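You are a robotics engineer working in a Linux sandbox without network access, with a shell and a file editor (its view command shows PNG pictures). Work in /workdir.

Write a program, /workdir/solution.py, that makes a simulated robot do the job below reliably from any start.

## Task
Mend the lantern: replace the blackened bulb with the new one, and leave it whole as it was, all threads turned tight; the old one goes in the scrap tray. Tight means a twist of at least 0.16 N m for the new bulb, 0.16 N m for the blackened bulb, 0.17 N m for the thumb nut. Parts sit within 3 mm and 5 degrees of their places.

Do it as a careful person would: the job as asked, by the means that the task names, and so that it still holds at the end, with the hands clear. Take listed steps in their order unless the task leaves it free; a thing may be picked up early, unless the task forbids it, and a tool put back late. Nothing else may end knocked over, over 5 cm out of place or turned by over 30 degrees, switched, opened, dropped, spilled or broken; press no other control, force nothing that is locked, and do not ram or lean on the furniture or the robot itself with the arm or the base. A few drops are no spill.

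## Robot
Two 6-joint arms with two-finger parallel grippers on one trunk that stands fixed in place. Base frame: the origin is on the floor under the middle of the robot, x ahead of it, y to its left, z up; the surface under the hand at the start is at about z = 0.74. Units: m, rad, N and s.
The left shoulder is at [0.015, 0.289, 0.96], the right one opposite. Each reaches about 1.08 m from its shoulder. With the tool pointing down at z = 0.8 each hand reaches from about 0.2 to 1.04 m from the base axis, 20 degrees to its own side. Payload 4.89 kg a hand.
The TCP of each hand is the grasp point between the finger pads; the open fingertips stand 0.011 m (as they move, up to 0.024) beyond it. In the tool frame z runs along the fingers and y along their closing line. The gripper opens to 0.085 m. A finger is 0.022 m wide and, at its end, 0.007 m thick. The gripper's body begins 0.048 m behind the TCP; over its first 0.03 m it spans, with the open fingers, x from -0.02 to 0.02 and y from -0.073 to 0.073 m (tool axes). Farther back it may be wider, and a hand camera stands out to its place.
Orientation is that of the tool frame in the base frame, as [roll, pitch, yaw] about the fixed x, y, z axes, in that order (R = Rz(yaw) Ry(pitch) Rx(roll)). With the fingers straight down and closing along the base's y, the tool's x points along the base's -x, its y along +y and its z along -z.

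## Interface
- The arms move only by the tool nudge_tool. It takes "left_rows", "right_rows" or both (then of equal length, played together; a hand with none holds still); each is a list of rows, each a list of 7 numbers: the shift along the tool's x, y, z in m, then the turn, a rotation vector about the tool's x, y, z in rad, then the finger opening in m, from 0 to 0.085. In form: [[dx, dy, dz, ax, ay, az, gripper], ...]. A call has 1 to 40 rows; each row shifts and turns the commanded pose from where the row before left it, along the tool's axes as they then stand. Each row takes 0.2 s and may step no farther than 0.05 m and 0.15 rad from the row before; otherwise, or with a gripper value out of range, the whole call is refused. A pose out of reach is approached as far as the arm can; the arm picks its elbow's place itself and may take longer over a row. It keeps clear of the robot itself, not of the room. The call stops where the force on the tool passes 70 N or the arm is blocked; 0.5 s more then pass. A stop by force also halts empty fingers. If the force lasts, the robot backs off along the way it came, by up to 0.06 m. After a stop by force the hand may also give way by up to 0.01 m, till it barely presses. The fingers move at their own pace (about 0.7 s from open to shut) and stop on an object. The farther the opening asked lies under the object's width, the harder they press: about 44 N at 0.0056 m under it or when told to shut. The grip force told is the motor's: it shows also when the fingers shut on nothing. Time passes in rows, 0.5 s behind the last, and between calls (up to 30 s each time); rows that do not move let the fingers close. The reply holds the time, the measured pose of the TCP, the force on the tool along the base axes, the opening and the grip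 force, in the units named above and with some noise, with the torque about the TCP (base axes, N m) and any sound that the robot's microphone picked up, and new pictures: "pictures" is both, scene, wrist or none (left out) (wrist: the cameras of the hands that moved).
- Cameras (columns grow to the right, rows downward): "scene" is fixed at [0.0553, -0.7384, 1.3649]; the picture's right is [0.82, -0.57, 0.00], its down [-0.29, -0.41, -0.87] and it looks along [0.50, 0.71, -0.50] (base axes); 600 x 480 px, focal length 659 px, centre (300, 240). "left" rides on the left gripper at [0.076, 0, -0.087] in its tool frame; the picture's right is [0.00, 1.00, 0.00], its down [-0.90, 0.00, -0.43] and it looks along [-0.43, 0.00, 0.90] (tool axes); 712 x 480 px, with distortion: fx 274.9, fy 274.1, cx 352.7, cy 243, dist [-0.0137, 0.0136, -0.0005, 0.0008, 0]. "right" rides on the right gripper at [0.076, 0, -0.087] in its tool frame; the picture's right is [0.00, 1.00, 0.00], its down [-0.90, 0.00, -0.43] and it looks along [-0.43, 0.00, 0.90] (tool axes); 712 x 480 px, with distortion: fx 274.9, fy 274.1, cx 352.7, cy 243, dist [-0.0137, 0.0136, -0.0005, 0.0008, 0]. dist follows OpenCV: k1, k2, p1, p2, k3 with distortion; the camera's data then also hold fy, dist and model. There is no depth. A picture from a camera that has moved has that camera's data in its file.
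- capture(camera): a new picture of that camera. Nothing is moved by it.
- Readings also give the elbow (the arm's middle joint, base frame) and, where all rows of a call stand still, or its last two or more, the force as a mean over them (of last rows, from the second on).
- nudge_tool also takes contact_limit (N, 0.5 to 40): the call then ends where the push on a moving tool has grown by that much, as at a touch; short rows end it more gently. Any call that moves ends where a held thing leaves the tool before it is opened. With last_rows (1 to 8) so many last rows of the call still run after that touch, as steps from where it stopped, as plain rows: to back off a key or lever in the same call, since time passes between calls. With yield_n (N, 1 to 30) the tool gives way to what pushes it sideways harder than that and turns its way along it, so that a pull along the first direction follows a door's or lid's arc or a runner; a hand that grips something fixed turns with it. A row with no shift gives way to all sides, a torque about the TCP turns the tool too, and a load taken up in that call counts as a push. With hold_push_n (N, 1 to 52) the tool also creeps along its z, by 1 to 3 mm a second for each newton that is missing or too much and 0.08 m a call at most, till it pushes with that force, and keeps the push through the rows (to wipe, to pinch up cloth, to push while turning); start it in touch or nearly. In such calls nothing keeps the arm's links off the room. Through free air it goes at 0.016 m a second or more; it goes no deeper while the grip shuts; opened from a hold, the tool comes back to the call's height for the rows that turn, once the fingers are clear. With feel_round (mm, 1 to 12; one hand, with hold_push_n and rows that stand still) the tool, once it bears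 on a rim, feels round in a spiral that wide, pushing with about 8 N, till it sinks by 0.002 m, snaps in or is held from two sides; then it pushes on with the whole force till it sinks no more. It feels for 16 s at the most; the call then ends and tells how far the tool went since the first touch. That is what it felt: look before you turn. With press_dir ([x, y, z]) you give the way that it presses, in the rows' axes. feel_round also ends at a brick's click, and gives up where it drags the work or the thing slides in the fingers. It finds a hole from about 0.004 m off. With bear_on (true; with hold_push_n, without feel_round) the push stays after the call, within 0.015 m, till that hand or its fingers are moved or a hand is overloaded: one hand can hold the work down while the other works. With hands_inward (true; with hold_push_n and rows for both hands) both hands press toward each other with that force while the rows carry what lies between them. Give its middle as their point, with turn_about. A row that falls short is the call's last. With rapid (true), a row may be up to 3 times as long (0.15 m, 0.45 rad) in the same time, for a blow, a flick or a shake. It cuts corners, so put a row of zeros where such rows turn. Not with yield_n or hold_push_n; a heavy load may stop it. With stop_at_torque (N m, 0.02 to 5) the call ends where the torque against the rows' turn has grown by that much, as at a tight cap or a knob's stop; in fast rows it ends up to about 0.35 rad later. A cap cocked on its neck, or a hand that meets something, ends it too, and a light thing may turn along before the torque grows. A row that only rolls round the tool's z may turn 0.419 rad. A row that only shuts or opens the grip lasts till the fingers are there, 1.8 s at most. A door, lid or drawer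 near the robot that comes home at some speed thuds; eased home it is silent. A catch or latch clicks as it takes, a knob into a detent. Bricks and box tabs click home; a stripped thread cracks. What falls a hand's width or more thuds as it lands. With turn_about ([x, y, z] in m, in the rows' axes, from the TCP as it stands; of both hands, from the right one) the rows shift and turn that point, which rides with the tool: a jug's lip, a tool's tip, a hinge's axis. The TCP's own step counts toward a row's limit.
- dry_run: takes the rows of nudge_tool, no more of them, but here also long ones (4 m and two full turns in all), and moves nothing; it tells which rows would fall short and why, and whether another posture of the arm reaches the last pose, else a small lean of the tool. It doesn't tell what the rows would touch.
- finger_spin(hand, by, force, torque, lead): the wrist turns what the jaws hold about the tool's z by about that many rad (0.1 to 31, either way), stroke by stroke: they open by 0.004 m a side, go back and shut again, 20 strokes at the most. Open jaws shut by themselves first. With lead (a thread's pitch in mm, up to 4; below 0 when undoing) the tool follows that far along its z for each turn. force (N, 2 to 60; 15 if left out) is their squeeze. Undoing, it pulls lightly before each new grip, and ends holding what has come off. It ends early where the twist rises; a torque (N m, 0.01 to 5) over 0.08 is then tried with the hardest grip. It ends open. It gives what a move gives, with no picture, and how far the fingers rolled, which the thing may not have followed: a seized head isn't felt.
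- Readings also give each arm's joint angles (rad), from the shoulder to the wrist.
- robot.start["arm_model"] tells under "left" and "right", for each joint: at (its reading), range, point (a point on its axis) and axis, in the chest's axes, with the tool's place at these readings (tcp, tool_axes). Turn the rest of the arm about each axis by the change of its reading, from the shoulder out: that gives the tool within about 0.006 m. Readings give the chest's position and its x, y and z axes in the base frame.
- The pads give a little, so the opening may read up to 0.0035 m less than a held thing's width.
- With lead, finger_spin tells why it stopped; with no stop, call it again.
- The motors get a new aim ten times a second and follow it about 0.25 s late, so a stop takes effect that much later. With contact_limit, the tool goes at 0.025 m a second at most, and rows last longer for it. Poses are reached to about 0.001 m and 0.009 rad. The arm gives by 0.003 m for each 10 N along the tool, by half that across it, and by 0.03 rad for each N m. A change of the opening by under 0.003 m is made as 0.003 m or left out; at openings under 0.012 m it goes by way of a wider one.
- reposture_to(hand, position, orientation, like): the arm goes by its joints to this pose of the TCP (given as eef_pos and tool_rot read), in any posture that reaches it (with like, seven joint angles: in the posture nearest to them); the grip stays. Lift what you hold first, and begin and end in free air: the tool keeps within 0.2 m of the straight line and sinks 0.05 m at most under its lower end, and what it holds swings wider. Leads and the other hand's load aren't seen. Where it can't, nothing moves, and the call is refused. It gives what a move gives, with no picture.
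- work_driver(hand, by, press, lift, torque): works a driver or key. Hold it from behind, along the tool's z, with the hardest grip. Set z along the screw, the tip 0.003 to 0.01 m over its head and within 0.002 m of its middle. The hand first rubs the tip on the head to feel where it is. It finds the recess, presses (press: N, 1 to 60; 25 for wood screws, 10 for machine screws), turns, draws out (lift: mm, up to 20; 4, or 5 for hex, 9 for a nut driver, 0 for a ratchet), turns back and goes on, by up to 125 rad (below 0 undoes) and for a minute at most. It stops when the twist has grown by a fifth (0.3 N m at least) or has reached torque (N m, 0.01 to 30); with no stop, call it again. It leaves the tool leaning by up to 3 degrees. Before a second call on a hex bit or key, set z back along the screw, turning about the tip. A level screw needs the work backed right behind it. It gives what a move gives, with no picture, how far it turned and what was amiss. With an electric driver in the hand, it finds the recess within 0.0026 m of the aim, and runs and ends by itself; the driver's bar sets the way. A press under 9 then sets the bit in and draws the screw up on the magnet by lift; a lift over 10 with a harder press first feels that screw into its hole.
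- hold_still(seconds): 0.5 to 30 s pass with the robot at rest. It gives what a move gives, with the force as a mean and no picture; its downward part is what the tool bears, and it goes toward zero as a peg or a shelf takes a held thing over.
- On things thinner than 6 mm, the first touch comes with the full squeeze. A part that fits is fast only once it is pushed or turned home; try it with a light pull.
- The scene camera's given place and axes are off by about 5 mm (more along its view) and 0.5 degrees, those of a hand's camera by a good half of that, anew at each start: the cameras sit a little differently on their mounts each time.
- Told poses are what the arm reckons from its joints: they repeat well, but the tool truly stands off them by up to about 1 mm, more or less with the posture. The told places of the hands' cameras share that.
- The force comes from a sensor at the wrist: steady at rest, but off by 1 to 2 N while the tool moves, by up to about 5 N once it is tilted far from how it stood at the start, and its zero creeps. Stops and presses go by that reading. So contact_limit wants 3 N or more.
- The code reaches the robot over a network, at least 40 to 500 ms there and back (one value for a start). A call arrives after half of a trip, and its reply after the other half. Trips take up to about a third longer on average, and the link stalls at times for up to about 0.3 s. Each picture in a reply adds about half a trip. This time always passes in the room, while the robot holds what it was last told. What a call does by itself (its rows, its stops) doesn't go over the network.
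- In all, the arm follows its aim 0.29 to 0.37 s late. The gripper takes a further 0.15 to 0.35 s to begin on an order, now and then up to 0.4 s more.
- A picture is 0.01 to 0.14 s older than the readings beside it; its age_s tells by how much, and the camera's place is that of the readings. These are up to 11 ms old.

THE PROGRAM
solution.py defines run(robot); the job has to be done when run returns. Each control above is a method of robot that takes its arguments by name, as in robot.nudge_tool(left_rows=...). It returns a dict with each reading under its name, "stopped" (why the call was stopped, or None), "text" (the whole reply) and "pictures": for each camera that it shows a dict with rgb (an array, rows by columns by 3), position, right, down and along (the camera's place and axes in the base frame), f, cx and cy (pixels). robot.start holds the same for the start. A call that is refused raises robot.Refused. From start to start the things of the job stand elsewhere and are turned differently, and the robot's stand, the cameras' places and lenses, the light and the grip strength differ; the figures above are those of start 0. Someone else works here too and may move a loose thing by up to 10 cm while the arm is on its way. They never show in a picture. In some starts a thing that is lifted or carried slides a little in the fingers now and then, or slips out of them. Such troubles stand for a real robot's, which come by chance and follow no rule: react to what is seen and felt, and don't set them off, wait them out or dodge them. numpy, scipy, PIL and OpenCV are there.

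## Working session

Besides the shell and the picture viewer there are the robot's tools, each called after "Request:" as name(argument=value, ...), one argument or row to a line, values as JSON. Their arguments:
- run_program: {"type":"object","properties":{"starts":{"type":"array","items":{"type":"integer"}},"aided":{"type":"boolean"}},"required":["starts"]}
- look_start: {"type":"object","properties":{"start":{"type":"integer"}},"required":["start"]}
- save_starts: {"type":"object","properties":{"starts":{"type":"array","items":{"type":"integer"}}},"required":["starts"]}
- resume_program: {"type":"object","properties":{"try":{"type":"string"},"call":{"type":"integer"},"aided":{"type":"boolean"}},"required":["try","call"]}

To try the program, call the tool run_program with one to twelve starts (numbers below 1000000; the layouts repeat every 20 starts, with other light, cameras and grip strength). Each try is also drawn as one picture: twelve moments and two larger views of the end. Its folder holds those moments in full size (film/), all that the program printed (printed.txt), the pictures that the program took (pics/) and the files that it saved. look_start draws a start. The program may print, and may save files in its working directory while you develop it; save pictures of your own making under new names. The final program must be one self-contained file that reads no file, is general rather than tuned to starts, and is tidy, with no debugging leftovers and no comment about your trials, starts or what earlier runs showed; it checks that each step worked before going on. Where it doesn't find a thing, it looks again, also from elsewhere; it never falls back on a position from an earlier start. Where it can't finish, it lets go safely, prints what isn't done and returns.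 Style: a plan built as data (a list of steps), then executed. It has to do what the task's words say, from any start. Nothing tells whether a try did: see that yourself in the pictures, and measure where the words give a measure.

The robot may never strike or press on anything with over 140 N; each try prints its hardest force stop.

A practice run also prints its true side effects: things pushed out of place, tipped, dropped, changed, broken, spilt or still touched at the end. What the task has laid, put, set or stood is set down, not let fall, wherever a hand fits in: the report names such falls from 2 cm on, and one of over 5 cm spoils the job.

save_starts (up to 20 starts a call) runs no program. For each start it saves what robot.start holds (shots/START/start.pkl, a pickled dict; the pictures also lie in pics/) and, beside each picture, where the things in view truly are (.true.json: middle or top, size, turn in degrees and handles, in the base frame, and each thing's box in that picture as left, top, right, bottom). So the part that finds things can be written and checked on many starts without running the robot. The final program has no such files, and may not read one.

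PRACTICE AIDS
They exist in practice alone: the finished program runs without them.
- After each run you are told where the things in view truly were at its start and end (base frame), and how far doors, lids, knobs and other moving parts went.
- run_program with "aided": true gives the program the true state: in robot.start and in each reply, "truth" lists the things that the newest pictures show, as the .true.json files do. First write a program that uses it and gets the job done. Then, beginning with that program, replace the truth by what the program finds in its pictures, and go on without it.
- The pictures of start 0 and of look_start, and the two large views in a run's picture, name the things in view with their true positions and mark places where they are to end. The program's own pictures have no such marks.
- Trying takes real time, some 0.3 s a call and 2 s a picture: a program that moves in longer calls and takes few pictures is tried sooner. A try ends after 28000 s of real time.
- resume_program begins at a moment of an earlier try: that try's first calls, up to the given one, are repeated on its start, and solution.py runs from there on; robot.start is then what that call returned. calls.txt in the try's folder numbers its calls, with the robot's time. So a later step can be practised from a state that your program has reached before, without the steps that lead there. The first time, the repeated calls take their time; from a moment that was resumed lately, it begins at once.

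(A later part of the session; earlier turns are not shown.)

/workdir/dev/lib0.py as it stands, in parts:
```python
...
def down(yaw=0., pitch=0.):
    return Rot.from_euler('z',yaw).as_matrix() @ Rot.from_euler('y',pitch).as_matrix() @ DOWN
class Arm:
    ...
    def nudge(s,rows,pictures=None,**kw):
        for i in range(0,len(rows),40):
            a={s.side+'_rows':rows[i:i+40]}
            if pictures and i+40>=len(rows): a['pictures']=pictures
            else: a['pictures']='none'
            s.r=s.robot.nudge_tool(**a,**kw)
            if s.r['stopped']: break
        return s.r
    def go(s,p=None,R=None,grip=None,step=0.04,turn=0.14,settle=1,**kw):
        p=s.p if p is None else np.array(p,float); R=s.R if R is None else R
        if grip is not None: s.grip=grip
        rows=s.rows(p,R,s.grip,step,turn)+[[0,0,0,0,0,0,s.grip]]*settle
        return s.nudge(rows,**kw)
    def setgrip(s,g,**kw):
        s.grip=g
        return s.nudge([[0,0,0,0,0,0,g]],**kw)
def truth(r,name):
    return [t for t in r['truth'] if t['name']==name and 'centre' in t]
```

View /workdir/dev/v.png

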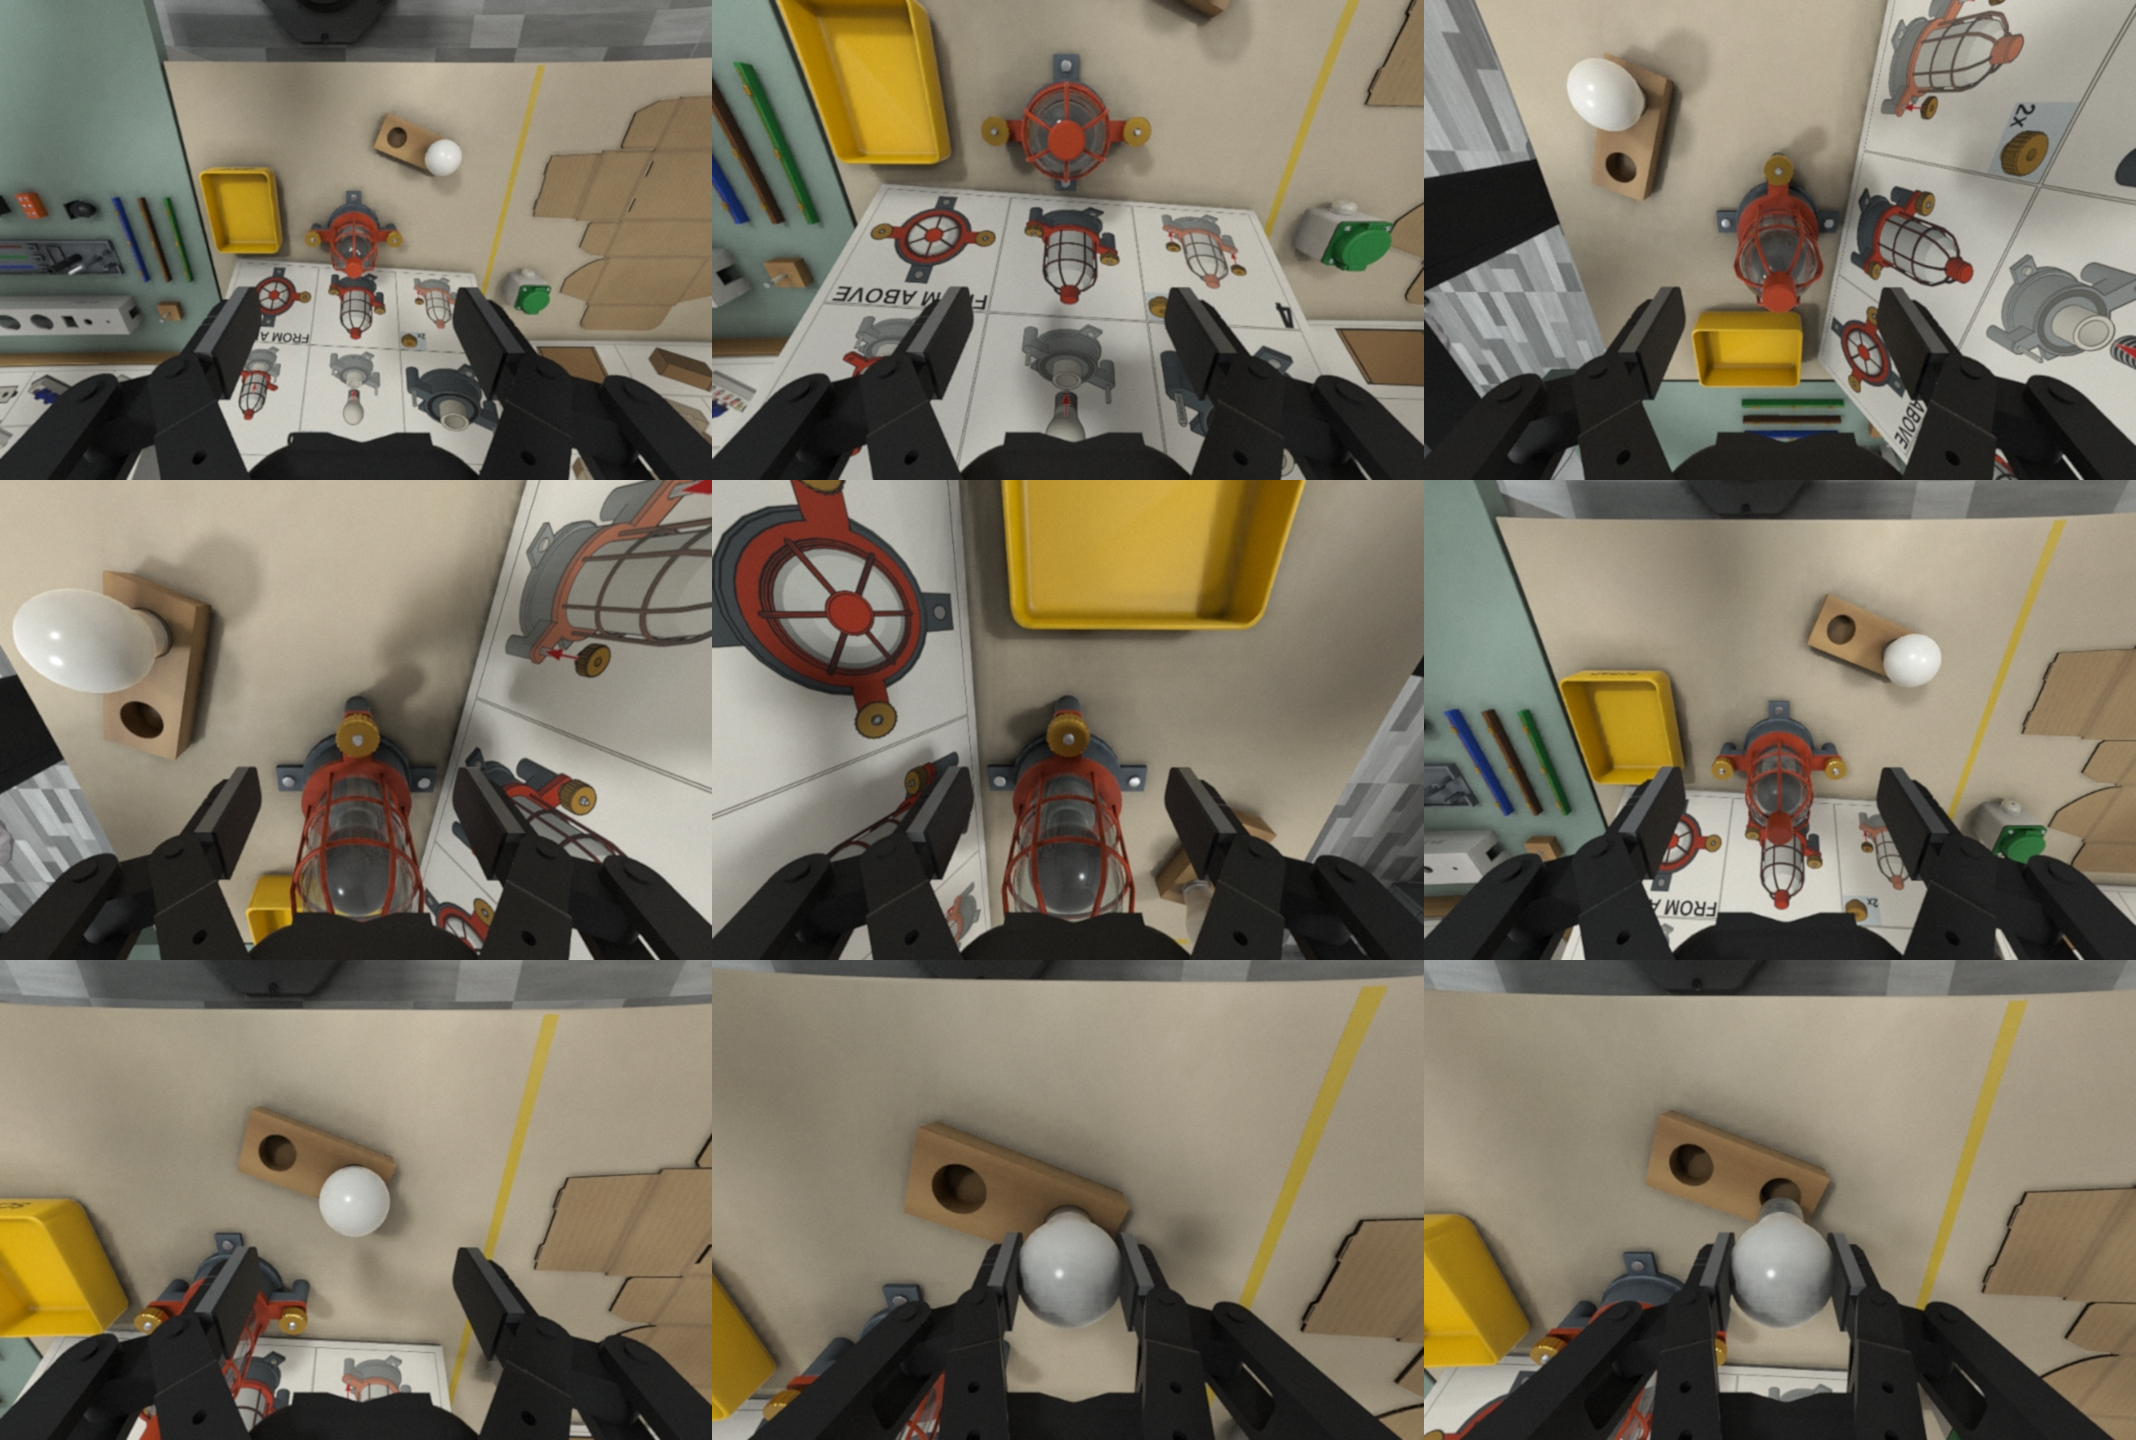

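```bash
cd /workdir; cat > dev/lib1.py <<'EOF'
LOG=open('log.txt','w'); SHOTS=[]
def P(*a): print(*a,file=LOG,flush=True)
class A2(Arm):
    def v(s,k): return np.array(s.r[s.side+'_'+k])
    def show(s,tag='',*names):
        r=s.r;k=s.side
        snd=[l for l in r['text'].split('\n') if 'sound' in l or 'heard' in l]
        t=[(x['centre'],x['yaw'],x['tilt']) for n in names for x in truth(r,n)]
        P(f"{tag} t={r['time']:.0f} {r[k+'_eef_pos']} yaw={r[k+'_tool_rot'][2]} F={r[k+'_force']} M={r[k+'_moment']} w={r[k+'_grip_width']} g={r[k+'_grasp_force']}",(r['stopped'] or '')[:70],*snd,*t)
    def shot(s,tag,*names):
        SHOTS.append((tag,{k:v for k,v in s.r.items()})); s.show(tag,*names)
        pickle.dump(SHOTS,open('log.pkl','wb'))
    def fine(s,p,R,**kw):
        s.go(p,R,**kw)
        for k in range(2):
            if np.linalg.norm(s.p-p)<0.0004: break
            s.go(p,R)
def row(g,dz=0,az=0): return [0,0,float(dz),0,0,float(az),float(g)]
def stroke_back_and_on(arc,wide,shut,lead,n=3):
    return [row(wide)]+[row(wide,0,-arc/n)]*n+[row(wide),row(shut)]+[row(shut,lead*arc/n/6.283,arc/n)]*n+[row(shut)]
def undo(a,c,z,yaw,arc,wide,shut,lead,name,per,n):
    a.go([*c,z+0.04],down(yaw-arc/2),grip=wide); a.fine(np.array([*c,z]),down(yaw-arc/2),contact_limit=6)
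    a.nudge([row(shut)]+[row(shut,-lead*arc/n/6.283,-arc/n)]*n+[row(shut)]); a.show('first',name)
    k=1
    while k<60:
        a.nudge([row(shut,-0.0025),row(shut)]); a.show(f'pull {k}',name)
        if a.v('force')[2]>-2: break
        rows=stroke_back_and_on(-arc,wide,shut,lead,n)*per
        rows[1]=list(rows[1]); rows[1][2]+=0.0025
        a.nudge(rows); k+=per; a.show(f'undo {k}',name)
    a.grip=shut
    return k
def setup(robot):
    L=np.array(truth(robot.start,'caged glass')[0]['centre']); L[2]=0
    side='left' if L[1]>0.015 else 'right'
    other='right' if side=='left' else 'left'
    sg=1 if side=='left' else -1
    a=A2(robot,side); b=A2(robot,other)
    b.go([0.42,-sg*0.5,1.1]); a.r=b.r
    return a,L
def curve(a,shut,step,n,name,lead=0):
    for k in range(n):
        a.nudge([row(shut,lead*step/6.283,step)]); a.show('curve',name)
        if a.r['stopped']: break
EOF
cat > dev/e5.py <<'EOF'
def run(robot):
    a,L=setup(robot)
    key=(round(L[0],2),round(L[1],2))
    if key==(0.56,-0.06):   # torque curve of a nut
        N=L+[0,0.062,0]; y0=-np.pi/2
        a.go(N+[0,0,0.95],down(y0+0.3),grip=0.034); a.go(N+[0,0,0.84]); a.fine(N+[0,0,0.802],down(y0+0.3),contact_limit=5); a.show('open')
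        a.setgrip(0.0); a.show('shut')
        curve(a,0,-0.03,8,'thumb nut')
        curve(a,0,0.03,36,'thumb nut')
        return
    T=np.array(truth(a.r,'scrap tray')[0]['centre']) if truth(a.r,'scrap tray') else None
    park={1:L+[-0.04,0.215,0],-1:L+[0.02,0.215,0]}
    CP=L+[0.0,0.14,0]
    for sg in (1,-1):
        N=L+[0,sg*0.062,0]; y0=-sg*np.pi/2
        a.go(a.p*[1,1,0]+[0,0,0.95]); a.go(N+[0,0,0.95],down(y0-0.6),grip=0.034)
        k=undo(a,N[:2],0.802,y0,1.2,0.033,0.0,0.001,'thumb nut',4,3)
        a.go(a.p+[0,0,0.02],down(y0),pictures='wrist'); a.shot('nut off','thumb nut')
        a.go(N+[0,0,0.93],pictures='wrist'); a.shot('nut up','thumb nut')
        a.go(park[sg]+[0,0,0.93],down(0)); a.go(park[sg]+[0,0,0.78])
        a.go(park[sg]+[0,0,0.755],contact_limit=4,pictures='wrist'); a.shot('nut down','thumb nut')
        a.setgrip(0.045); a.go(park[sg]+[0,0,0.83],pictures='wrist'); a.shot('nut parked','thumb nut')
    a.go(a.p*[1,1,0]+[0,0,0.95]); a.go(L+[0.06,0,0.96],down(0),grip=0.05,pictures='wrist'); a.shot('top no nuts')
    a.go(L+[0,0,0.93]); a.fine(L+[0,0,0.891],down(0),contact_limit=5,pictures='wrist'); a.show('knob')
    a.setgrip(0,pictures='wrist'); a.shot('knob grip','caged glass')
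    a.go(L+[0,0,0.92],contact_limit=15,pictures='wrist'); a.shot('cage lift','caged glass')
    a.go(L+[0,0,0.99],contact_limit=15,pictures='both'); a.shot('cage up','caged glass')
    a.nudge([row(0)]*5); P(a.r['text'])
    a.go(CP+[0,0,0.99],down(np.pi/2),pictures='wrist'); a.shot('cage carried','caged glass')
    a.go(CP+[0,0,0.875],pictures='wrist'); a.shot('cage low','caged glass')
    a.go(CP+[0,0,0.85],contact_limit=5,pictures='wrist'); a.shot('cage down','caged glass')
    a.setgrip(0.05); a.go(CP+[0,0,0.95],pictures='wrist'); a.shot('cage parked','caged glass')
    a.go(L+[0.06,0,0.96],down(0),grip=0.085,pictures='both'); a.shot('top no cage')
    a.go(L+[0,0,0.9],down(0),pictures='wrist'); a.shot('old bulb')
    if key==(0.66,0.09):
        a.go(L+[0,0,0.87],down(1.0),grip=0.06); a.fine(L+[0,0,0.829],down(1.0),contact_limit=5); a.setgrip(0); a.show('bulb shut')
        curve(a,0,-0.04,10,'blackened bulb',0.0036)
        curve(a,0,0.04,36,'blackened bulb',0.0036)
        return
    k=undo(a,L[:2],0.829,0,2.4,0.058,0.0,0.003,'blackened bulb',1,6)
    a.go(a.p+[0,0,0.04],down(0),pictures='wrist'); a.shot('old out','blackened bulb')
    a.go(L+[0,0,0.92])
    T=np.array(truth(a.r,'scrap tray')[0]['centre']); T[2]=0
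    a.go(T+[0,0,0.92],pictures='wrist'); a.shot('over tray','blackened bulb')
    a.go(T+[0,0,0.82]); a.go(T+[0,0,0.79],contact_limit=4,pictures='both'); a.shot('in tray','blackened bulb')
    a.setgrip(0.06); a.show('let go','blackened bulb'); a.go(T+[0,0,0.92],pictures='both'); a.shot('tray left','blackened bulb')
    a.go(L+[0.06,0,0.93],down(0),grip=0.085,pictures='wrist'); a.shot('socket')
    a.go(L+[0.0,0,0.86],down(0),pictures='wrist'); a.shot('socket near')
    a.go(L+[0.0,0,0.93],down(0))
    B=np.array(truth(a.r,'new bulb')[0]['centre']); B[2]=0
    a.go(B+[0,0,0.93],grip=0.07); a.go(B+[0,0,0.84]); a.fine(B+[0,0,0.803],down(0),contact_limit=5); a.setgrip(0)
    a.go(B+[0,0,0.89]); a.go(L+[0,0,0.89],down(1.2)); a.fine(L+[0,0,0.87],down(1.2),pictures='wrist'); a.shot('new over','new bulb')
    a.go(L+[0,0,0.82],contact_limit=4,pictures='wrist'); a.shot('new touch','new bulb')
    a.nudge([row(0,0.001)]); a.show('press','new bulb')
    for k in range(8):
        r=a.nudge([row(0,0.003*0.15/6.283,0.15)]*16,stop_at_torque=0.12); a.show(f'in {k}','new bulb')
        if r['stopped']: break
        a.nudge([row(0.058)]+[row(0.058,0,-0.4)]*6+[row(0.058),row(0)]); a.show('regrip','new bulb')
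    for k in range(12):
        if a.v('moment')[2]>0.25: break
        curve(a,0,0.02,1,'new bulb')
    a.setgrip(0.07); a.go(L+[0,0,0.95],down(0),pictures='wrist'); a.shot('new in','new bulb')
    C=truth(a.r,'caged glass')[0]; CP=np.array(C['centre']); CP[2]=0
    a.go(CP+[0,0,0.95],down(np.pi/2),grip=0.05); a.go(CP+[0,0,0.89]); a.fine(CP+[0,0,0.861],down(np.pi/2),contact_limit=5); a.setgrip(0)
    a.go(CP+[0,0,0.99]); a.fine(L+[0,0,0.99],down(0),pictures='wrist'); a.shot('cage over','caged glass')
    a.go(L+[0,0,0.92],contact_limit=4,pictures='wrist'); a.shot('cage near','caged glass')
    a.go(L+[0,0,0.885],contact_limit=4,pictures='wrist'); a.shot('cage on','caged glass')
    a.setgrip(0.05); a.go(L+[0,0,0.95],pictures='wrist'); a.shot('cage left','caged glass')
    for sg in (1,-1):
        N=L+[0,sg*0.062,0]; y0=-sg*np.pi/2
        a.go(park[sg]+[0,0,0.95],down(0),grip=0.04); a.go(park[sg]+[0,0,0.83],pictures='wrist'); a.shot('nut seen','thumb nut')
        Q=min((np.array(t['centre']) for t in truth(a.r,'thumb nut')),key=lambda q:np.linalg.norm(q[:2]-park[sg][:2])); Q[2]=0
        a.go(Q+[0,0,0.79]); a.fine(Q+[0,0,0.767],down(0),contact_limit=5); a.setgrip(0)
        a.go(Q+[0,0,0.93],pictures='wrist'); a.shot('nut held','thumb nut')
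        a.go(N+[0,0,0.93],down(y0+0.6)); a.fine(N+[0,0,0.825],down(y0+0.6),pictures='wrist'); a.shot('nut over','thumb nut')
        a.go(N+[0,0,0.795],contact_limit=4,pictures='wrist'); a.shot('nut touch','thumb nut')
        a.nudge([row(0,0.001)]); a.show('press','thumb nut')
        for k in range(45):
            r=a.nudge([row(0,0.001*0.15/6.283,0.15)]*8 if k>26 else [row(0,0.001*0.4/6.283,0.4)]*3,stop_at_torque=0.12); a.show(f'on {k}','thumb nut')
            if r['stopped']: break
            a.nudge([row(0.033)]+[row(0.033,0,-0.4)]*3+[row(0.033),row(0)])
        for k in range(12):
            if a.v('moment')[2]>0.25: break
            curve(a,0,0.02,1,'thumb nut')
        a.setgrip(0.04); a.go(N+[0,0,0.95],down(y0),pictures='wrist'); a.shot('nut on','thumb nut')
EOF
cat dev/lib0.py dev/lib1.py dev/e5.py > solution.py
```

```text
(no output)
```

Request:
run_program(
  starts=[0,8,12,19],
  aided=true,
)

```text
start 0: the program ran to its end; ended at 72 s after 51 calls; force stops 0; side effects: cl nut0 is still touched; picture: runs/006_start0/film.png
truly, at the start (base frame, m): caged glass middle [0.563, -0.06, 0.824], turned -90.0 degrees; new bulb middle [0.392, -0.011, 0.781], turned -73.0 degrees; thumb nut middle [0.563, 0.002, 0.782], turned -90.0 degrees; thumb nut middle [0.563, -0.122, 0.782], turned -90.0 degrees; blackened bulb middle [0.563, -0.06, 0.807], turned -90.0 degrees; scrap tray top [0.528, -0.23, 0.744], turned 90.0 degrees; green bus bar middle [0.588, -0.355, 0.747], turned 0.0 degrees; brown bus bar middle [0.588, -0.395, 0.747], turned 0.0 degrees; socket lid middle [0.672, 0.245, 0.794], turned to -0.0 degrees (shut 0.0, open 115.0); scrap tray middle [0.528, -0.23, 0.757], turned -90.0 degrees; blue bus bar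 middle [0.588, -0.435, 0.747], turned 0.0 degrees; strip gland middle [0.528, -0.487, 0.752], turned -180.0 degrees; green sample socket middle [0.668, 0.245, 0.768], turned -90.0 degrees; brown mailer right inner wall middle [0.493, 0.267, 0.741], turned to 0.0 degrees (shut 90.0, open 0.0); cartridge fuse middle [0.733, -0.41, 0.76], turned -90.0 degrees; fuse block middle [0.733, -0.41, 0.747], turned -90.0 degrees
truly, at the end (base frame, m): caged glass middle [0.563, -0.06, 0.824], turned -90.0 degrees; new bulb middle [0.392, -0.011, 0.781], turned -73.0 degrees; thumb nut middle [0.563, 0.002, 0.782], turned -118.0 degrees; thumb nut middle [0.563, -0.122, 0.782], turned -90.0 degrees; blackened bulb middle [0.563, -0.06, 0.807], turned -90.0 degrees; scrap tray top [0.528, -0.23, 0.744], turned 90.0 degrees; bulb holder middle [0.401, -0.039, 0.75], turned -73.0 degrees; scrap tray middle [0.528, -0.23, 0.757], turned -90.0 degrees; socket lid middle [0.672, 0.245, 0.794], turned to -0.0 degrees (shut 0.0, open 115.0); green sample socket middle [0.668, 0.245, 0.768], turned -90.0 degrees; brown mailer right inner wall middle [0.493, 0.267, 0.741], turned to 0.0 degrees (shut 90.0, open 0.0); lantern leaflet middle [0.873, -0.012, 0.873], turned -93.0 degrees; brown mailer right wall top middle [0.493, 0.304, 0.741], turned to 0.0 degrees (shut 90.0, open 0.0); brown mailer right outer wall middle [0.493, 0.342, 0.741], turned to -0.0 degrees (shut 90.0, open 0.0); brown mailer front wall middle [0.405, 0.47, 0.741], turned to 0.0 degrees (shut 90.0, open 0.0); brown mailer right back ear middle [0.58, 0.356, 0.741], turned to 0.0 degrees (shut 90.0, open 0.0)
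truly, parts that move: socket lid turns from 0 (shut) to 115 (open) degrees: -0 at the start, -0 to -0 on the way, -0 at the end; brown mailer right inner wall turns from 90 (shut) to 0 (open) degrees: 0 at the start, 0 to 0 on the way, 0 at the end; brown mailer front wall turns from 90 (shut) to 0 (open) degrees: 0 at the start, 0 to 0 on the way, 0 at the end; brown mailer left front ear turns from 90 (shut) to 0 (open) degrees: -0 at the start, -0 to -0 on the way, -0 at the end; brown mailer right wall top turns from 90 (shut) to 0 (open) degrees: 0 at the start, 0 to 0 on the way, 0 at the end; brown mailer right outer wall turns from 90 (shut) to 0 (open) degrees: -0 at the start, -0 to -0 on the way, -0 at the end; brown mailer right back ear turns from 90 (shut) to 0 (open) degrees: 0 at the start, 0 to 0 on the way, 0 at the end

start 8: the program crashed; ended at 17 s after 8 calls; force stops 0; side effects: cl nut0 is still touched; picture: runs/006_start8/film.png
truly, at the start (base frame, m): caged glass middle [0.663, 0.09, 0.824], turned -90.0 degrees; new bulb middle [0.49, 0.072, 0.781], turned -70.0 degrees; thumb nut middle [0.663, 0.152, 0.782], turned -90.0 degrees; thumb nut middle [0.663, 0.028, 0.782], turned -90.0 degrees; blackened bulb middle [0.663, 0.09, 0.807], turned -90.0 degrees; scrap tray top [0.628, -0.08, 0.744], turned 90.0 degrees; scrap tray middle [0.628, -0.08, 0.757], turned -90.0 degrees; brown mailer right inner wall middle [0.593, 0.417, 0.741], turned to 0.0 degrees (shut 90.0, open 0.0); green bus bar middle [0.688, -0.205, 0.747], turned 0.0 degrees; bulb holder middle [0.5, 0.044, 0.75], turned -70.0 degrees; brown mailer right wall top middle [0.593, 0.454, 0.741], turned to 0.0 degrees (shut 90.0, open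 0.0); brown bus bar middle [0.688, -0.245, 0.747], turned 0.0 degrees; brown mailer right outer wall middle [0.593, 0.492, 0.741], turned to -0.0 degrees (shut 90.0, open 0.0); socket lid middle [0.772, 0.395, 0.794], turned to -0.0 degrees (shut 0.0, open 115.0); blue bus bar middle [0.688, -0.285, 0.747], turned 0.0 degrees; brown mailer right front ear middle [0.506, 0.506, 0.741], turned to -0.0 degrees (shut 90.0, open 0.0)
truly, at the end (base frame, m): caged glass middle [0.663, 0.09, 0.824], turned -90.0 degrees; new bulb middle [0.49, 0.072, 0.781], turned -70.0 degrees; thumb nut middle [0.663, 0.152, 0.782], turned -21.0 degrees; thumb nut middle [0.663, 0.028, 0.782], turned -90.0 degrees; blackened bulb middle [0.663, 0.09, 0.807], turned -90.0 degrees; scrap tray top [0.628, -0.08, 0.744], turned 90.0 degrees; bulb holder middle [0.5, 0.044, 0.75], turned -70.0 degrees; scrap tray middle [0.628, -0.08, 0.757], turned -90.0 degrees; socket lid middle [0.772, 0.395, 0.794], turned to -0.0 degrees (shut 0.0, open 115.0); green sample socket middle [0.768, 0.395, 0.768], turned -90.0 degrees; brown mailer right inner wall middle [0.593, 0.417, 0.741], turned to 0.0 degrees (shut 90.0, open 0.0); lantern leaflet middle [0.954, 0.138, 0.873], turned -80.0 degrees; brown mailer right wall top middle [0.593, 0.454, 0.741], turned to 0.0 degrees (shut 90.0, open 0.0); brown mailer right outer wall middle [0.593, 0.492, 0.741], turned to -0.0 degrees (shut 90.0, open 0.0); brown mailer right back ear middle [0.68, 0.506, 0.741], turned to 0.0 degrees (shut 90.0, open 0.0); green bus bar middle [0.688, -0.205, 0.747], turned 0.0 degrees
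truly, parts that move: brown mailer right inner wall turns from 90 (shut) to 0 (open) degrees: 0 at the start, 0 to 0 on the way, 0 at the end; brown mailer right wall top turns from 90 (shut) to 0 (open) degrees: 0 at the start, 0 to 0 on the way, 0 at the end; brown mailer right outer wall turns from 90 (shut) to 0 (open) degrees: -0 at the start, -0 to -0 on the way, -0 at the end; socket lid turns from 0 (shut) to 115 (open) degrees: -0 at the start, -0 to -0 on the way, -0 at the end; brown mailer right front ear turns from 90 (shut) to 0 (open) degrees: -0 at the start, -0 to -0 on the way, -0 at the end; brown mailer right back ear turns from 90 (shut) to 0 (open) degrees: 0 at the start, 0 to 0 on the way, 0 at the end; brown mailer front wall turns from 90 (shut) to 0 (open) degrees: 0 at the start, 0 to 0 on the way, 0 at the end; brown mailer right lid wing turns from 90 (shut) to 0 (open) degrees: 0 at the start, 0 to 0 on the way, 0 at the end
Traceback (most recent call last):
  File "solution.py", line 102, in run
    k=undo(a,N[:2],0.802,y0,1.2,0.033,0.0,0.001,'thumb nut',4,3)
  File "solution.py", line 71, in undo
    a.nudge(rows); k+=per; a.show(f'undo {k}',name)
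    ~~~~~~~^^^^^^
  File "solution.py", line 29, in nudge
    s.r=s.robot.nudge_tool(**a,**kw)
        ~~~~~~~~~~~~~~~~~~^^^^^^^^^^
Refused: row 2 steps farther than a row can; nothing moved

start 12: the program crashed; ended at 17 s after 9 calls; force stops 0; side effects: cl nut0 is still touched; picture: runs/006_start12/film.png
truly, at the start (base frame, m): caged glass middle [0.663, -0.01, 0.824], turned -90.0 degrees; new bulb middle [0.504, 0.033, 0.781], turned -83.0 degrees; thumb nut middle [0.663, 0.052, 0.782], turned -90.0 degrees; thumb nut middle [0.663, -0.072, 0.782], turned -90.0 degrees; blackened bulb middle [0.663, -0.01, 0.807], turned -90.0 degrees; scrap tray top [0.628, -0.18, 0.744], turned 90.0 degrees; blue bus bar middle [0.688, -0.385, 0.747], turned 0.0 degrees; strip gland middle [0.628, -0.437, 0.752], turned -180.0 degrees; brown bus bar middle [0.688, -0.345, 0.747], turned 0.0 degrees; green bus bar middle [0.688, -0.305, 0.747], turned 0.0 degrees; brown mailer right inner wall middle [0.593, 0.317, 0.741], turned to 0.0 degrees (shut 90.0, open 0.0); terminal block middle [0.623, -0.515, 0.747], turned -90.0 degrees; cartridge fuse middle [0.833, -0.36, 0.76], turned -90.0 degrees; socket lid middle [0.772, 0.295, 0.794], turned to -0.0 degrees (shut 0.0, open 115.0); brown mailer right wall top middle [0.593, 0.354, 0.741], turned to 0.0 degrees (shut 90.0, open 0.0); fuse block middle [0.833, -0.36, 0.747], turned -90.0 degrees
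truly, at the end (base frame, m): caged glass middle [0.663, -0.01, 0.824], turned -90.0 degrees; new bulb middle [0.504, 0.033, 0.781], turned -83.0 degrees; thumb nut middle [0.663, 0.052, 0.782], turned -21.0 degrees; thumb nut middle [0.663, -0.072, 0.782], turned -90.0 degrees; blackened bulb middle [0.663, -0.01, 0.807], turned -90.0 degrees; scrap tray top [0.628, -0.18, 0.744], turned 90.0 degrees; bulb holder middle [0.508, 0.004, 0.75], turned -83.0 degrees; scrap tray middle [0.628, -0.18, 0.757], turned -90.0 degrees; socket lid middle [0.772, 0.295, 0.794], turned to -0.0 degrees (shut 0.0, open 115.0); green sample socket middle [0.768, 0.295, 0.768], turned -90.0 degrees; brown mailer right inner wall middle [0.593, 0.317, 0.741], turned to 0.0 degrees (shut 90.0, open 0.0); lantern leaflet middle [0.952, -0.001, 0.873], turned -85.0 degrees; brown mailer right wall top middle [0.593, 0.354, 0.741], turned to 0.0 degrees (shut 90.0, open 0.0); brown mailer right outer wall middle [0.593, 0.392, 0.741], turned to -0.0 degrees (shut 90.0, open 0.0); brown mailer right back ear middle [0.68, 0.406, 0.741], turned to 0.0 degrees (shut 90.0, open 0.0); green bus bar middle [0.688, -0.305, 0.747], turned 0.0 degrees
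truly, parts that move: brown mailer right inner wall turns from 90 (shut) to 0 (open) degrees: 0 at the start, 0 to 0 on the way, 0 at the end; socket lid turns from 0 (shut) to 115 (open) degrees: -0 at the start, -0 to -0 on the way, -0 at the end; brown mailer right wall top turns from 90 (shut) to 0 (open) degrees: 0 at the start, 0 to 0 on the way, 0 at the end; brown mailer front wall turns from 90 (shut) to 0 (open) degrees: 0 at the start, 0 to 0 on the way, 0 at the end; brown mailer right front ear turns from 90 (shut) to 0 (open) degrees: -0 at the start, -0 to -0 on the way, -0 at the end; brown mailer left front ear turns from 90 (shut) to 0 (open) degrees: -0 at the start, -0 to -0 on the way, -0 at the end; brown mailer right outer wall turns from 90 (shut) to 0 (open) degrees: -0 at the start, -0 to -0 on the way, -0 at the end; brown mailer right back ear turns from 90 (shut) to 0 (open) degrees: 0 at the start, 0 to 0 on the way, 0 at the end
Traceback (most recent call last):
  File "solution.py", line 102, in run
    k=undo(a,N[:2],0.802,y0,1.2,0.033,0.0,0.001,'thumb nut',4,3)
  File "solution.py", line 71, in undo
    a.nudge(rows); k+=per; a.show(f'undo {k}',name)
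    ~~~~~~~^^^^^^
  File "solution.py", line 29, in nudge
    s.r=s.robot.nudge_tool(**a,**kw)
        ~~~~~~~~~~~~~~~~~~^^^^^^^^^^
Refused: row 2 steps farther than a row can; nothing moved

start 19: the program crashed; ended at 21 s after 10 calls; force stops 0; side effects: cl nut0 is still touched; picture: runs/006_start19/film.png
truly, at the start (base frame, m): caged glass middle [0.563, 0.14, 0.824], turned -90.0 degrees; new bulb middle [0.389, 0.165, 0.781], turned -89.0 degrees; thumb nut middle [0.563, 0.202, 0.782], turned -90.0 degrees; thumb nut middle [0.563, 0.078, 0.782], turned -90.0 degrees; blackened bulb middle [0.563, 0.14, 0.807], turned -90.0 degrees; scrap tray top [0.528, -0.03, 0.744], turned 90.0 degrees; socket lid middle [0.672, 0.445, 0.794], turned to -0.0 degrees (shut 0.0, open 115.0); green sample socket middle [0.668, 0.445, 0.768], turned -90.0 degrees; brown mailer right lid wing middle [0.668, 0.562, 0.741], turned to 0.0 degrees (shut 90.0, open 0.0); brown mailer right back ear middle [0.58, 0.556, 0.741], turned to 0.0 degrees (shut 90.0, open 0.0); scrap tray middle [0.528, -0.03, 0.757], turned -90.0 degrees; green bus bar middle [0.588, -0.155, 0.747], turned 0.0 degrees; brown mailer right inner wall middle [0.493, 0.467, 0.741], turned to 0.0 degrees (shut 90.0, open 0.0); brown mailer right wall top middle [0.493, 0.504, 0.741], turned to 0.0 degrees (shut 90.0, open 0.0); brown mailer right outer wall middle [0.493, 0.542, 0.741], turned to -0.0 degrees (shut 90.0, open 0.0); brown bus bar middle [0.588, -0.195, 0.747], turned 0.0 degrees
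truly, at the end (base frame, m): caged glass middle [0.563, 0.14, 0.824], turned -90.0 degrees; new bulb middle [0.389, 0.165, 0.781], turned -89.0 degrees; thumb nut middle [0.563, 0.202, 0.782], turned -21.0 degrees; thumb nut middle [0.563, 0.078, 0.782], turned -90.0 degrees; blackened bulb middle [0.563, 0.14, 0.807], turned -90.0 degrees; scrap tray top [0.528, -0.03, 0.744], turned 90.0 degrees; bulb holder middle [0.389, 0.135, 0.75], turned -89.0 degrees; scrap tray middle [0.528, -0.03, 0.757], turned -90.0 degrees; socket lid middle [0.672, 0.445, 0.794], turned to -0.0 degrees (shut 0.0, open 115.0); green sample socket middle [0.668, 0.445, 0.768], turned -90.0 degrees; brown mailer right inner wall middle [0.493, 0.467, 0.741], turned to 0.0 degrees (shut 90.0, open 0.0); lantern leaflet middle [0.872, 0.163, 0.873], turned -91.0 degrees; brown mailer right wall top middle [0.493, 0.504, 0.741], turned to 0.0 degrees (shut 90.0, open 0.0); brown mailer right outer wall middle [0.493, 0.542, 0.741], turned to -0.0 degrees (shut 90.0, open 0.0); brown mailer right back ear middle [0.58, 0.556, 0.741], turned to 0.0 degrees (shut 90.0, open 0.0); green bus bar middle [0.588, -0.155, 0.747], turned 0.0 degrees
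truly, parts that move: socket lid turns from 0 (shut) to 115 (open) degrees: -0 at the start, -0 to -0 on the way, -0 at the end; brown mailer right lid wing turns from 90 (shut) to 0 (open) degrees: 0 at the start, 0 to 0 on the way, 0 at the end; brown mailer right back ear turns from 90 (shut) to 0 (open) degrees: 0 at the start, 0 to 0 on the way, 0 at the end; brown mailer right inner wall turns from 90 (shut) to 0 (open) degrees: 0 at the start, 0 to 0 on the way, 0 at the end; brown mailer right wall top turns from 90 (shut) to 0 (open) degrees: 0 at the start, 0 to 0 on the way, 0 at the end; brown mailer right outer wall turns from 90 (shut) to 0 (open) degrees: -0 at the start, -0 to -0 on the way, -0 at the end; brown mailer lid turns from 90 (shut) to 0 (open) degrees: -0 at the start, -0 to -0 on the way, -0 at the end; brown mailer back wall turns from 90 (shut) to 0 (open) degrees: -0 at the start, -0 to -0 on the way, -0 at the end
Traceback (most recent call last):
  File "solution.py", line 102, in run
    k=undo(a,N[:2],0.802,y0,1.2,0.033,0.0,0.001,'thumb nut',4,3)
  File "solution.py", line 71, in undo
    a.nudge(rows); k+=per; a.show(f'undo {k}',name)
    ~~~~~~~^^^^^^
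  File "solution.py", line 29, in nudge
    s.r=s.robot.nudge_tool(**a,**kw)
        ~~~~~~~~~~~~~~~~~~^^^^^^^^^^
Refused: row 2 steps farther than a row can; nothing moved
```

```bash
cd /workdir; cut -c1-130 runs/006_start0/log.txt | sed -E 's/\[0.56[0-9]*, 0.00[0-9]*, 0.80[0-9]*\] //' | awk '{print $1,$3,$4,$5,$6,$7,$8,$9,$10,$11}' | sed -n '1,60p' | awk 'NR<3||NR%1==0' | cut -c1-100; grep -n -i -E "crack|sound|stop" runs/006_start0/log.txt | cut -c1-250| head; sed -i 's/rows\[1\]=list(rows\[1\]); rows\[1\]\[2\]+=0.0025/rows[n+1]=row(wide,0.0025)/' dev/lib1.py; cat dev/lib0.py dev/lib1.py dev/e5.py > solution.py
```

```text
open yaw=1.873 F=[0.4, 0.3, -0.6] M=[-0.07, 0.06, -0.01] w=0.034 g=0.1
shut yaw=1.873 F=[0.5, 0.1, -0.5] M=[-0.04, 0.08, -0.01] w=0.0248 g=43.5
curve yaw=1.899 F=[0.2, 0.7, -0.2] M=[-0.1, 0.04, -0.06] w=0.0248 g=43.6
curve yaw=1.929 F=[-0.1, 0.3, -0.1] M=[-0.06, 0.01, -0.05] w=0.0248 g=43.8
curve yaw=1.96 F=[-0.4, 0.7, 0.0] M=[-0.11, -0.07, -0.05] w=0.0248 g=43.4
curve yaw=1.99 F=[0.4, 0.2, 0.1] M=[-0.04, 0.04, -0.03] w=0.0248 g=43.6
curve yaw=2.019 F=[-0.1, 0.6, -0.1] M=[-0.08, 0.0, -0.03] w=0.0248 g=43.4
curve yaw=2.051 F=[-0.2, 0.5, -0.2] M=[-0.05, -0.03, -0.03] w=0.0248 g=44.2
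curve yaw=2.08 F=[0.5, 0.4, -0.6] M=[-0.04, 0.06, -0.03] w=0.0248 g=43.8
curve yaw=2.11 F=[-0.1, 0.0, -0.2] M=[-0.01, 0.0, -0.03] w=0.0248 g=43.7
curve yaw=2.084 F=[0.1, -0.1, -0.3] M=[0.0, 0.03, 0.04] w=0.0248 g=43.5
curve yaw=2.058 F=[0.4, 0.3, 0.0] M=[-0.06, 0.08, 0.04] w=0.0248 g=43.9
curve yaw=2.026 F=[0.7, 0.2, 0.1] M=[-0.05, 0.11, 0.05] w=0.0248 g=43.5
curve yaw=1.997 F=[0.0, 0.5, 0.0] M=[-0.09, 0.0, 0.04] w=0.0248 g=43.5
curve yaw=1.969 F=[-0.3, 0.0, 0.2] M=[0.01, -0.05, 0.07] w=0.0248 g=43.6
curve yaw=1.937 F=[-0.2, 0.2, 0.2] M=[-0.05, -0.02, 0.08] w=0.0248 g=43.7
curve yaw=1.907 F=[0.5, 0.7, 0.5] M=[-0.12, 0.08, 0.1] w=0.0248 g=43.8
curve yaw=1.876 F=[0.4, 0.4, 0.1] M=[-0.06, 0.07, 0.11] w=0.0248 g=44.3
curve yaw=1.848 F=[0.3, 0.6, 0.4] M=[-0.13, 0.04, 0.11] w=0.0248 g=44.0
curve yaw=1.82 F=[0.5, 0.1, 0.3] M=[-0.04, 0.05, 0.15] w=0.0248 g=44.3
curve yaw=1.789 F=[-0.2, 0.6, 0.3] M=[-0.1, -0.07, 0.13] w=0.0248 g=43.8
curve yaw=1.763 F=[-0.2, 0.6, 0.4] M=[-0.09, -0.02, 0.14] w=0.0248 g=43.7
curve yaw=1.726 F=[-0.9, 0.0, 0.9] M=[-0.13, 0.09, 0.16] w=0.0248 g=43.8
curve yaw=1.702 F=[-0.2, 0.0, 1.2] M=[-0.14, 0.15, 0.18] w=0.0248 g=44.1
curve yaw=1.67 F=[0.0, 0.3, 0.7] M=[-0.14, 0.04, 0.19] w=0.0248 g=43.7
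curve yaw=1.639 F=[-0.1, -0.1, 0.8] M=[0.0, -0.02, 0.19] w=0.0248 g=43.3
curve yaw=1.608 F=[-0.1, 0.1, 0.2] M=[-0.04, -0.01, 0.22] w=0.0248 g=43.6
curve yaw=1.581 F=[0.3, 0.3, -0.2] M=[-0.05, 0.04, 0.22] w=0.0248 g=43.4
curve yaw=1.55 F=[0.9, 0.7, 0.2] M=[-0.05, 0.07, 0.16] w=0.0248 g=43.6
curve yaw=1.513 F=[0.0, 0.3, 0.1] M=[-0.03, 0.0, 0.14] w=0.0248 g=44.0
curve yaw=1.489 F=[0.1, 0.3, 0.1] M=[0.0, -0.09, 0.08] w=0.0248 g=43.8
curve yaw=1.452 F=[0.2, 0.6, 0.1] M=[-0.07, 0.05, 0.05] w=0.0244 g=43.5
curve yaw=1.424 F=[0.5, 0.5, 0.4] M=[-0.05, 0.08, 0.03] w=0.0244 g=43.9
curve yaw=1.395 F=[0.8, 0.2, 0.0] M=[0.0, 0.06, -0.04] w=0.0244 g=44.0
curve yaw=1.368 F=[-0.5, 0.0, 0.2] M=[-0.01, -0.04, 0.07] w=0.0239 g=43.8
curve yaw=1.342 F=[0.7, 0.9, 0.7] M=[-0.09, 0.04, 0.13] w=0.0239 g=44.1
curve yaw=1.309 F=[-0.6, 0.2, 1.0] M=[0.0, 0.05, 0.24] w=0.0237 g=43.9
curve yaw=1.283 F=[-0.3, 0.3, 0.8] M=[-0.12, 0.01, 0.26] w=0.0237 g=44.0
curve yaw=1.252 F=[0.5, 0.5, 0.0] M=[-0.09, 0.08, 0.24] w=0.0237 g=44.3
curve yaw=1.22 F=[1.3, 0.0, 0.2] M=[0.0, 0.18, 0.23] w=0.0239 g=43.9
curve yaw=1.195 F=[0.3, 0.1, 0.5] M=[-0.1, 0.07, 0.28] w=0.0239 g=43.8
curve yaw=1.164 F=[-0.6, 0.1, 0.8] M=[-0.01, 0.06, 0.29] w=0.0239 g=43.5
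curve yaw=1.134 F=[-0.4, 0.8, 0.4] M=[-0.21, -0.09, 0.35] w=0.0239 g=43.9
curve yaw=1.105 F=[-0.2, 0.4, 0.5] M=[-0.07, 0.0, 0.37] w=0.0239 g=43.7
curve yaw=1.073 F=[0.5, 0.1, -0.2] M=[0.1, 0.2, 0.3] w=0.0239 g=43.3
curve yaw=1.045 F=[0.8, 0.5, 0.1] M=[0.1, 0.13, 0.29] w=0.0239 g=43.8
```

Request:
run_program(
  starts=[8,12],
  aided=true,
)

```text
start 8: the program ran to its end; ended at 401 s after 130 calls; force stops 0; side effects: cl burnt is still touched; picture: runs/007_start8/film.png
truly, at the start (base frame, m): caged glass middle [0.663, 0.09, 0.824], turned -90.0 degrees; new bulb middle [0.49, 0.072, 0.781], turned -70.0 degrees; thumb nut middle [0.663, 0.152, 0.782], turned -90.0 degrees; thumb nut middle [0.663, 0.028, 0.782], turned -90.0 degrees; blackened bulb middle [0.663, 0.09, 0.807], turned -90.0 degrees; scrap tray top [0.628, -0.08, 0.744], turned 90.0 degrees; scrap tray middle [0.628, -0.08, 0.757], turned -90.0 degrees; brown mailer right inner wall middle [0.593, 0.417, 0.741], turned to 0.0 degrees (shut 90.0, open 0.0); green bus bar middle [0.688, -0.205, 0.747], turned 0.0 degrees; bulb holder middle [0.5, 0.044, 0.75], turned -70.0 degrees; brown mailer right wall top middle [0.593, 0.454, 0.741], turned to 0.0 degrees (shut 90.0, open 0.0); brown bus bar middle [0.688, -0.245, 0.747], turned 0.0 degrees; brown mailer right outer wall middle [0.593, 0.492, 0.741], turned to -0.0 degrees (shut 90.0, open 0.0); socket lid middle [0.772, 0.395, 0.794], turned to -0.0 degrees (shut 0.0, open 115.0); blue bus bar middle [0.688, -0.285, 0.747], turned 0.0 degrees; brown mailer right front ear middle [0.506, 0.506, 0.741], turned to -0.0 degrees (shut 90.0, open 0.0)
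truly, at the end (base frame, m): caged glass middle [0.663, 0.23, 0.794], turned 0.0 degrees; new bulb middle [0.49, 0.072, 0.781], turned -70.0 degrees; thumb nut middle [0.624, 0.305, 0.747], turned 85.0 degrees; thumb nut middle [0.683, 0.305, 0.747], turned -94.0 degrees; blackened bulb middle [0.663, 0.09, 0.807], turned -90.0 degrees; scrap tray top [0.628, -0.08, 0.744], turned 90.0 degrees; bulb holder middle [0.5, 0.044, 0.75], turned -70.0 degrees; scrap tray middle [0.628, -0.08, 0.757], turned -90.0 degrees; lantern leaflet middle [0.954, 0.138, 0.873], turned -80.0 degrees; green bus bar middle [0.688, -0.205, 0.747], turned 0.0 degrees; socket lid middle [0.772, 0.395, 0.794], turned to -0.0 degrees (shut 0.0, open 115.0); green sample socket middle [0.768, 0.395, 0.768], turned -90.0 degrees; brown mailer right inner wall middle [0.593, 0.417, 0.741], turned to 0.0 degrees (shut 90.0, open 0.0); brown bus bar middle [0.688, -0.245, 0.747], turned 0.0 degrees; brown mailer right wall top middle [0.593, 0.454, 0.741], turned to 0.0 degrees (shut 90.0, open 0.0); blue bus bar middle [0.688, -0.285, 0.747], turned 0.0 degrees
truly, parts that move: brown mailer right inner wall turns from 90 (shut) to 0 (open) degrees: 0 at the start, 0 to 0 on the way, 0 at the end; brown mailer right wall top turns from 90 (shut) to 0 (open) degrees: 0 at the start, 0 to 0 on the way, 0 at the end; brown mailer right outer wall turns from 90 (shut) to 0 (open) degrees: -0 at the start, -0 to -0 on the way, -0 at the end; socket lid turns from 0 (shut) to 115 (open) degrees: -0 at the start, -0 to -0 on the way, -0 at the end; brown mailer right front ear turns from 90 (shut) to 0 (open) degrees: -0 at the start, -0 to -0 on the way, -0 at the end; brown mailer right back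 ear turns from 90 (shut) to 0 (open) degrees: 0 at the start, 0 to 0 on the way, 0 at the end; brown mailer front wall turns from 90 (shut) to 0 (open) degrees: 0 at the start, 0 to 0 on the way, 0 at the end; brown mailer right lid wing turns from 90 (shut) to 0 (open) degrees: 0 at the start, 0 to 0 on the way, 0 at the end

start 12: the program ran to its end; ended at 706 s after 255 calls; force stops 3, the hardest at 87 N; side effects: none; picture: runs/007_start12/film.png
truly, at the start (base frame, m): caged glass middle [0.663, -0.01, 0.824], turned -90.0 degrees; new bulb middle [0.504, 0.033, 0.781], turned -83.0 degrees; thumb nut middle [0.663, 0.052, 0.782], turned -90.0 degrees; thumb nut middle [0.663, -0.072, 0.782], turned -90.0 degrees; blackened bulb middle [0.663, -0.01, 0.807], turned -90.0 degrees; scrap tray top [0.628, -0.18, 0.744], turned 90.0 degrees; blue bus bar middle [0.688, -0.385, 0.747], turned 0.0 degrees; strip gland middle [0.628, -0.437, 0.752], turned -180.0 degrees; brown bus bar middle [0.688, -0.345, 0.747], turned 0.0 degrees; green bus bar middle [0.688, -0.305, 0.747], turned 0.0 degrees; brown mailer right inner wall middle [0.593, 0.317, 0.741], turned to 0.0 degrees (shut 90.0, open 0.0); terminal block middle [0.623, -0.515, 0.747], turned -90.0 degrees; cartridge fuse middle [0.833, -0.36, 0.76], turned -90.0 degrees; socket lid middle [0.772, 0.295, 0.794], turned to -0.0 degrees (shut 0.0, open 115.0); brown mailer right wall top middle [0.593, 0.354, 0.741], turned to 0.0 degrees (shut 90.0, open 0.0); fuse block middle [0.833, -0.36, 0.747], turned -90.0 degrees
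truly, at the end (base frame, m): caged glass middle [0.663, -0.01, 0.824], turned -89.0 degrees; new bulb middle [0.663, -0.01, 0.807], turned 174.0 degrees; thumb nut middle [0.663, 0.052, 0.788], turned 74.0 degrees; thumb nut middle [0.663, -0.072, 0.788], turned -81.0 degrees; blackened bulb middle [0.628, -0.18, 0.781], turned 84.0 degrees; scrap tray top [0.628, -0.18, 0.744], turned 90.0 degrees; scrap tray middle [0.628, -0.18, 0.757], turned -90.0 degrees; bulb holder middle [0.508, 0.004, 0.75], turned -83.0 degrees; green bus bar middle [0.688, -0.305, 0.747], turned 0.0 degrees; lantern leaflet middle [0.952, -0.001, 0.873], turned -85.0 degrees; brown bus bar middle [0.688, -0.345, 0.747], turned 0.0 degrees; brown mailer front wall middle [0.505, 0.52, 0.741], turned to 0.0 degrees (shut 90.0, open 0.0); blue bus bar middle [0.688, -0.385, 0.747], turned 0.0 degrees; brown mailer right front ear middle [0.506, 0.406, 0.741], turned to -0.0 degrees (shut 90.0, open 0.0); cartridge fuse middle [0.833, -0.36, 0.76], turned -90.0 degrees; fuse block middle [0.833, -0.36, 0.747], turned -90.0 degrees
truly, parts that move: brown mailer right inner wall turns from 90 (shut) to 0 (open) degrees: 0 at the start, 0 to 0 on the way, 0 at the end; socket lid turns from 0 (shut) to 115 (open) degrees: -0 at the start, -0 to -0 on the way, -0 at the end; brown mailer right wall top turns from 90 (shut) to 0 (open) degrees: 0 at the start, 0 to 0 on the way, 0 at the end; brown mailer front wall turns from 90 (shut) to 0 (open) degrees: 0 at the start, 0 to 0 on the way, 0 at the end; brown mailer right front ear turns from 90 (shut) to 0 (open) degrees: -0 at the start, -0 to -0 on the way, -0 at the end; brown mailer left front ear turns from 90 (shut) to 0 (open) degrees: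 -0 at the start, -0 to -0 on the way, -0 at the end; brown mailer right outer wall turns from 90 (shut) to 0 (open) degrees: -0 at the start, -0 to -0 on the way, -0 at the end; brown mailer right back ear turns from 90 (shut) to 0 (open) degrees: 0 at the start, 0 to 0 on the way, 0 at the end
```

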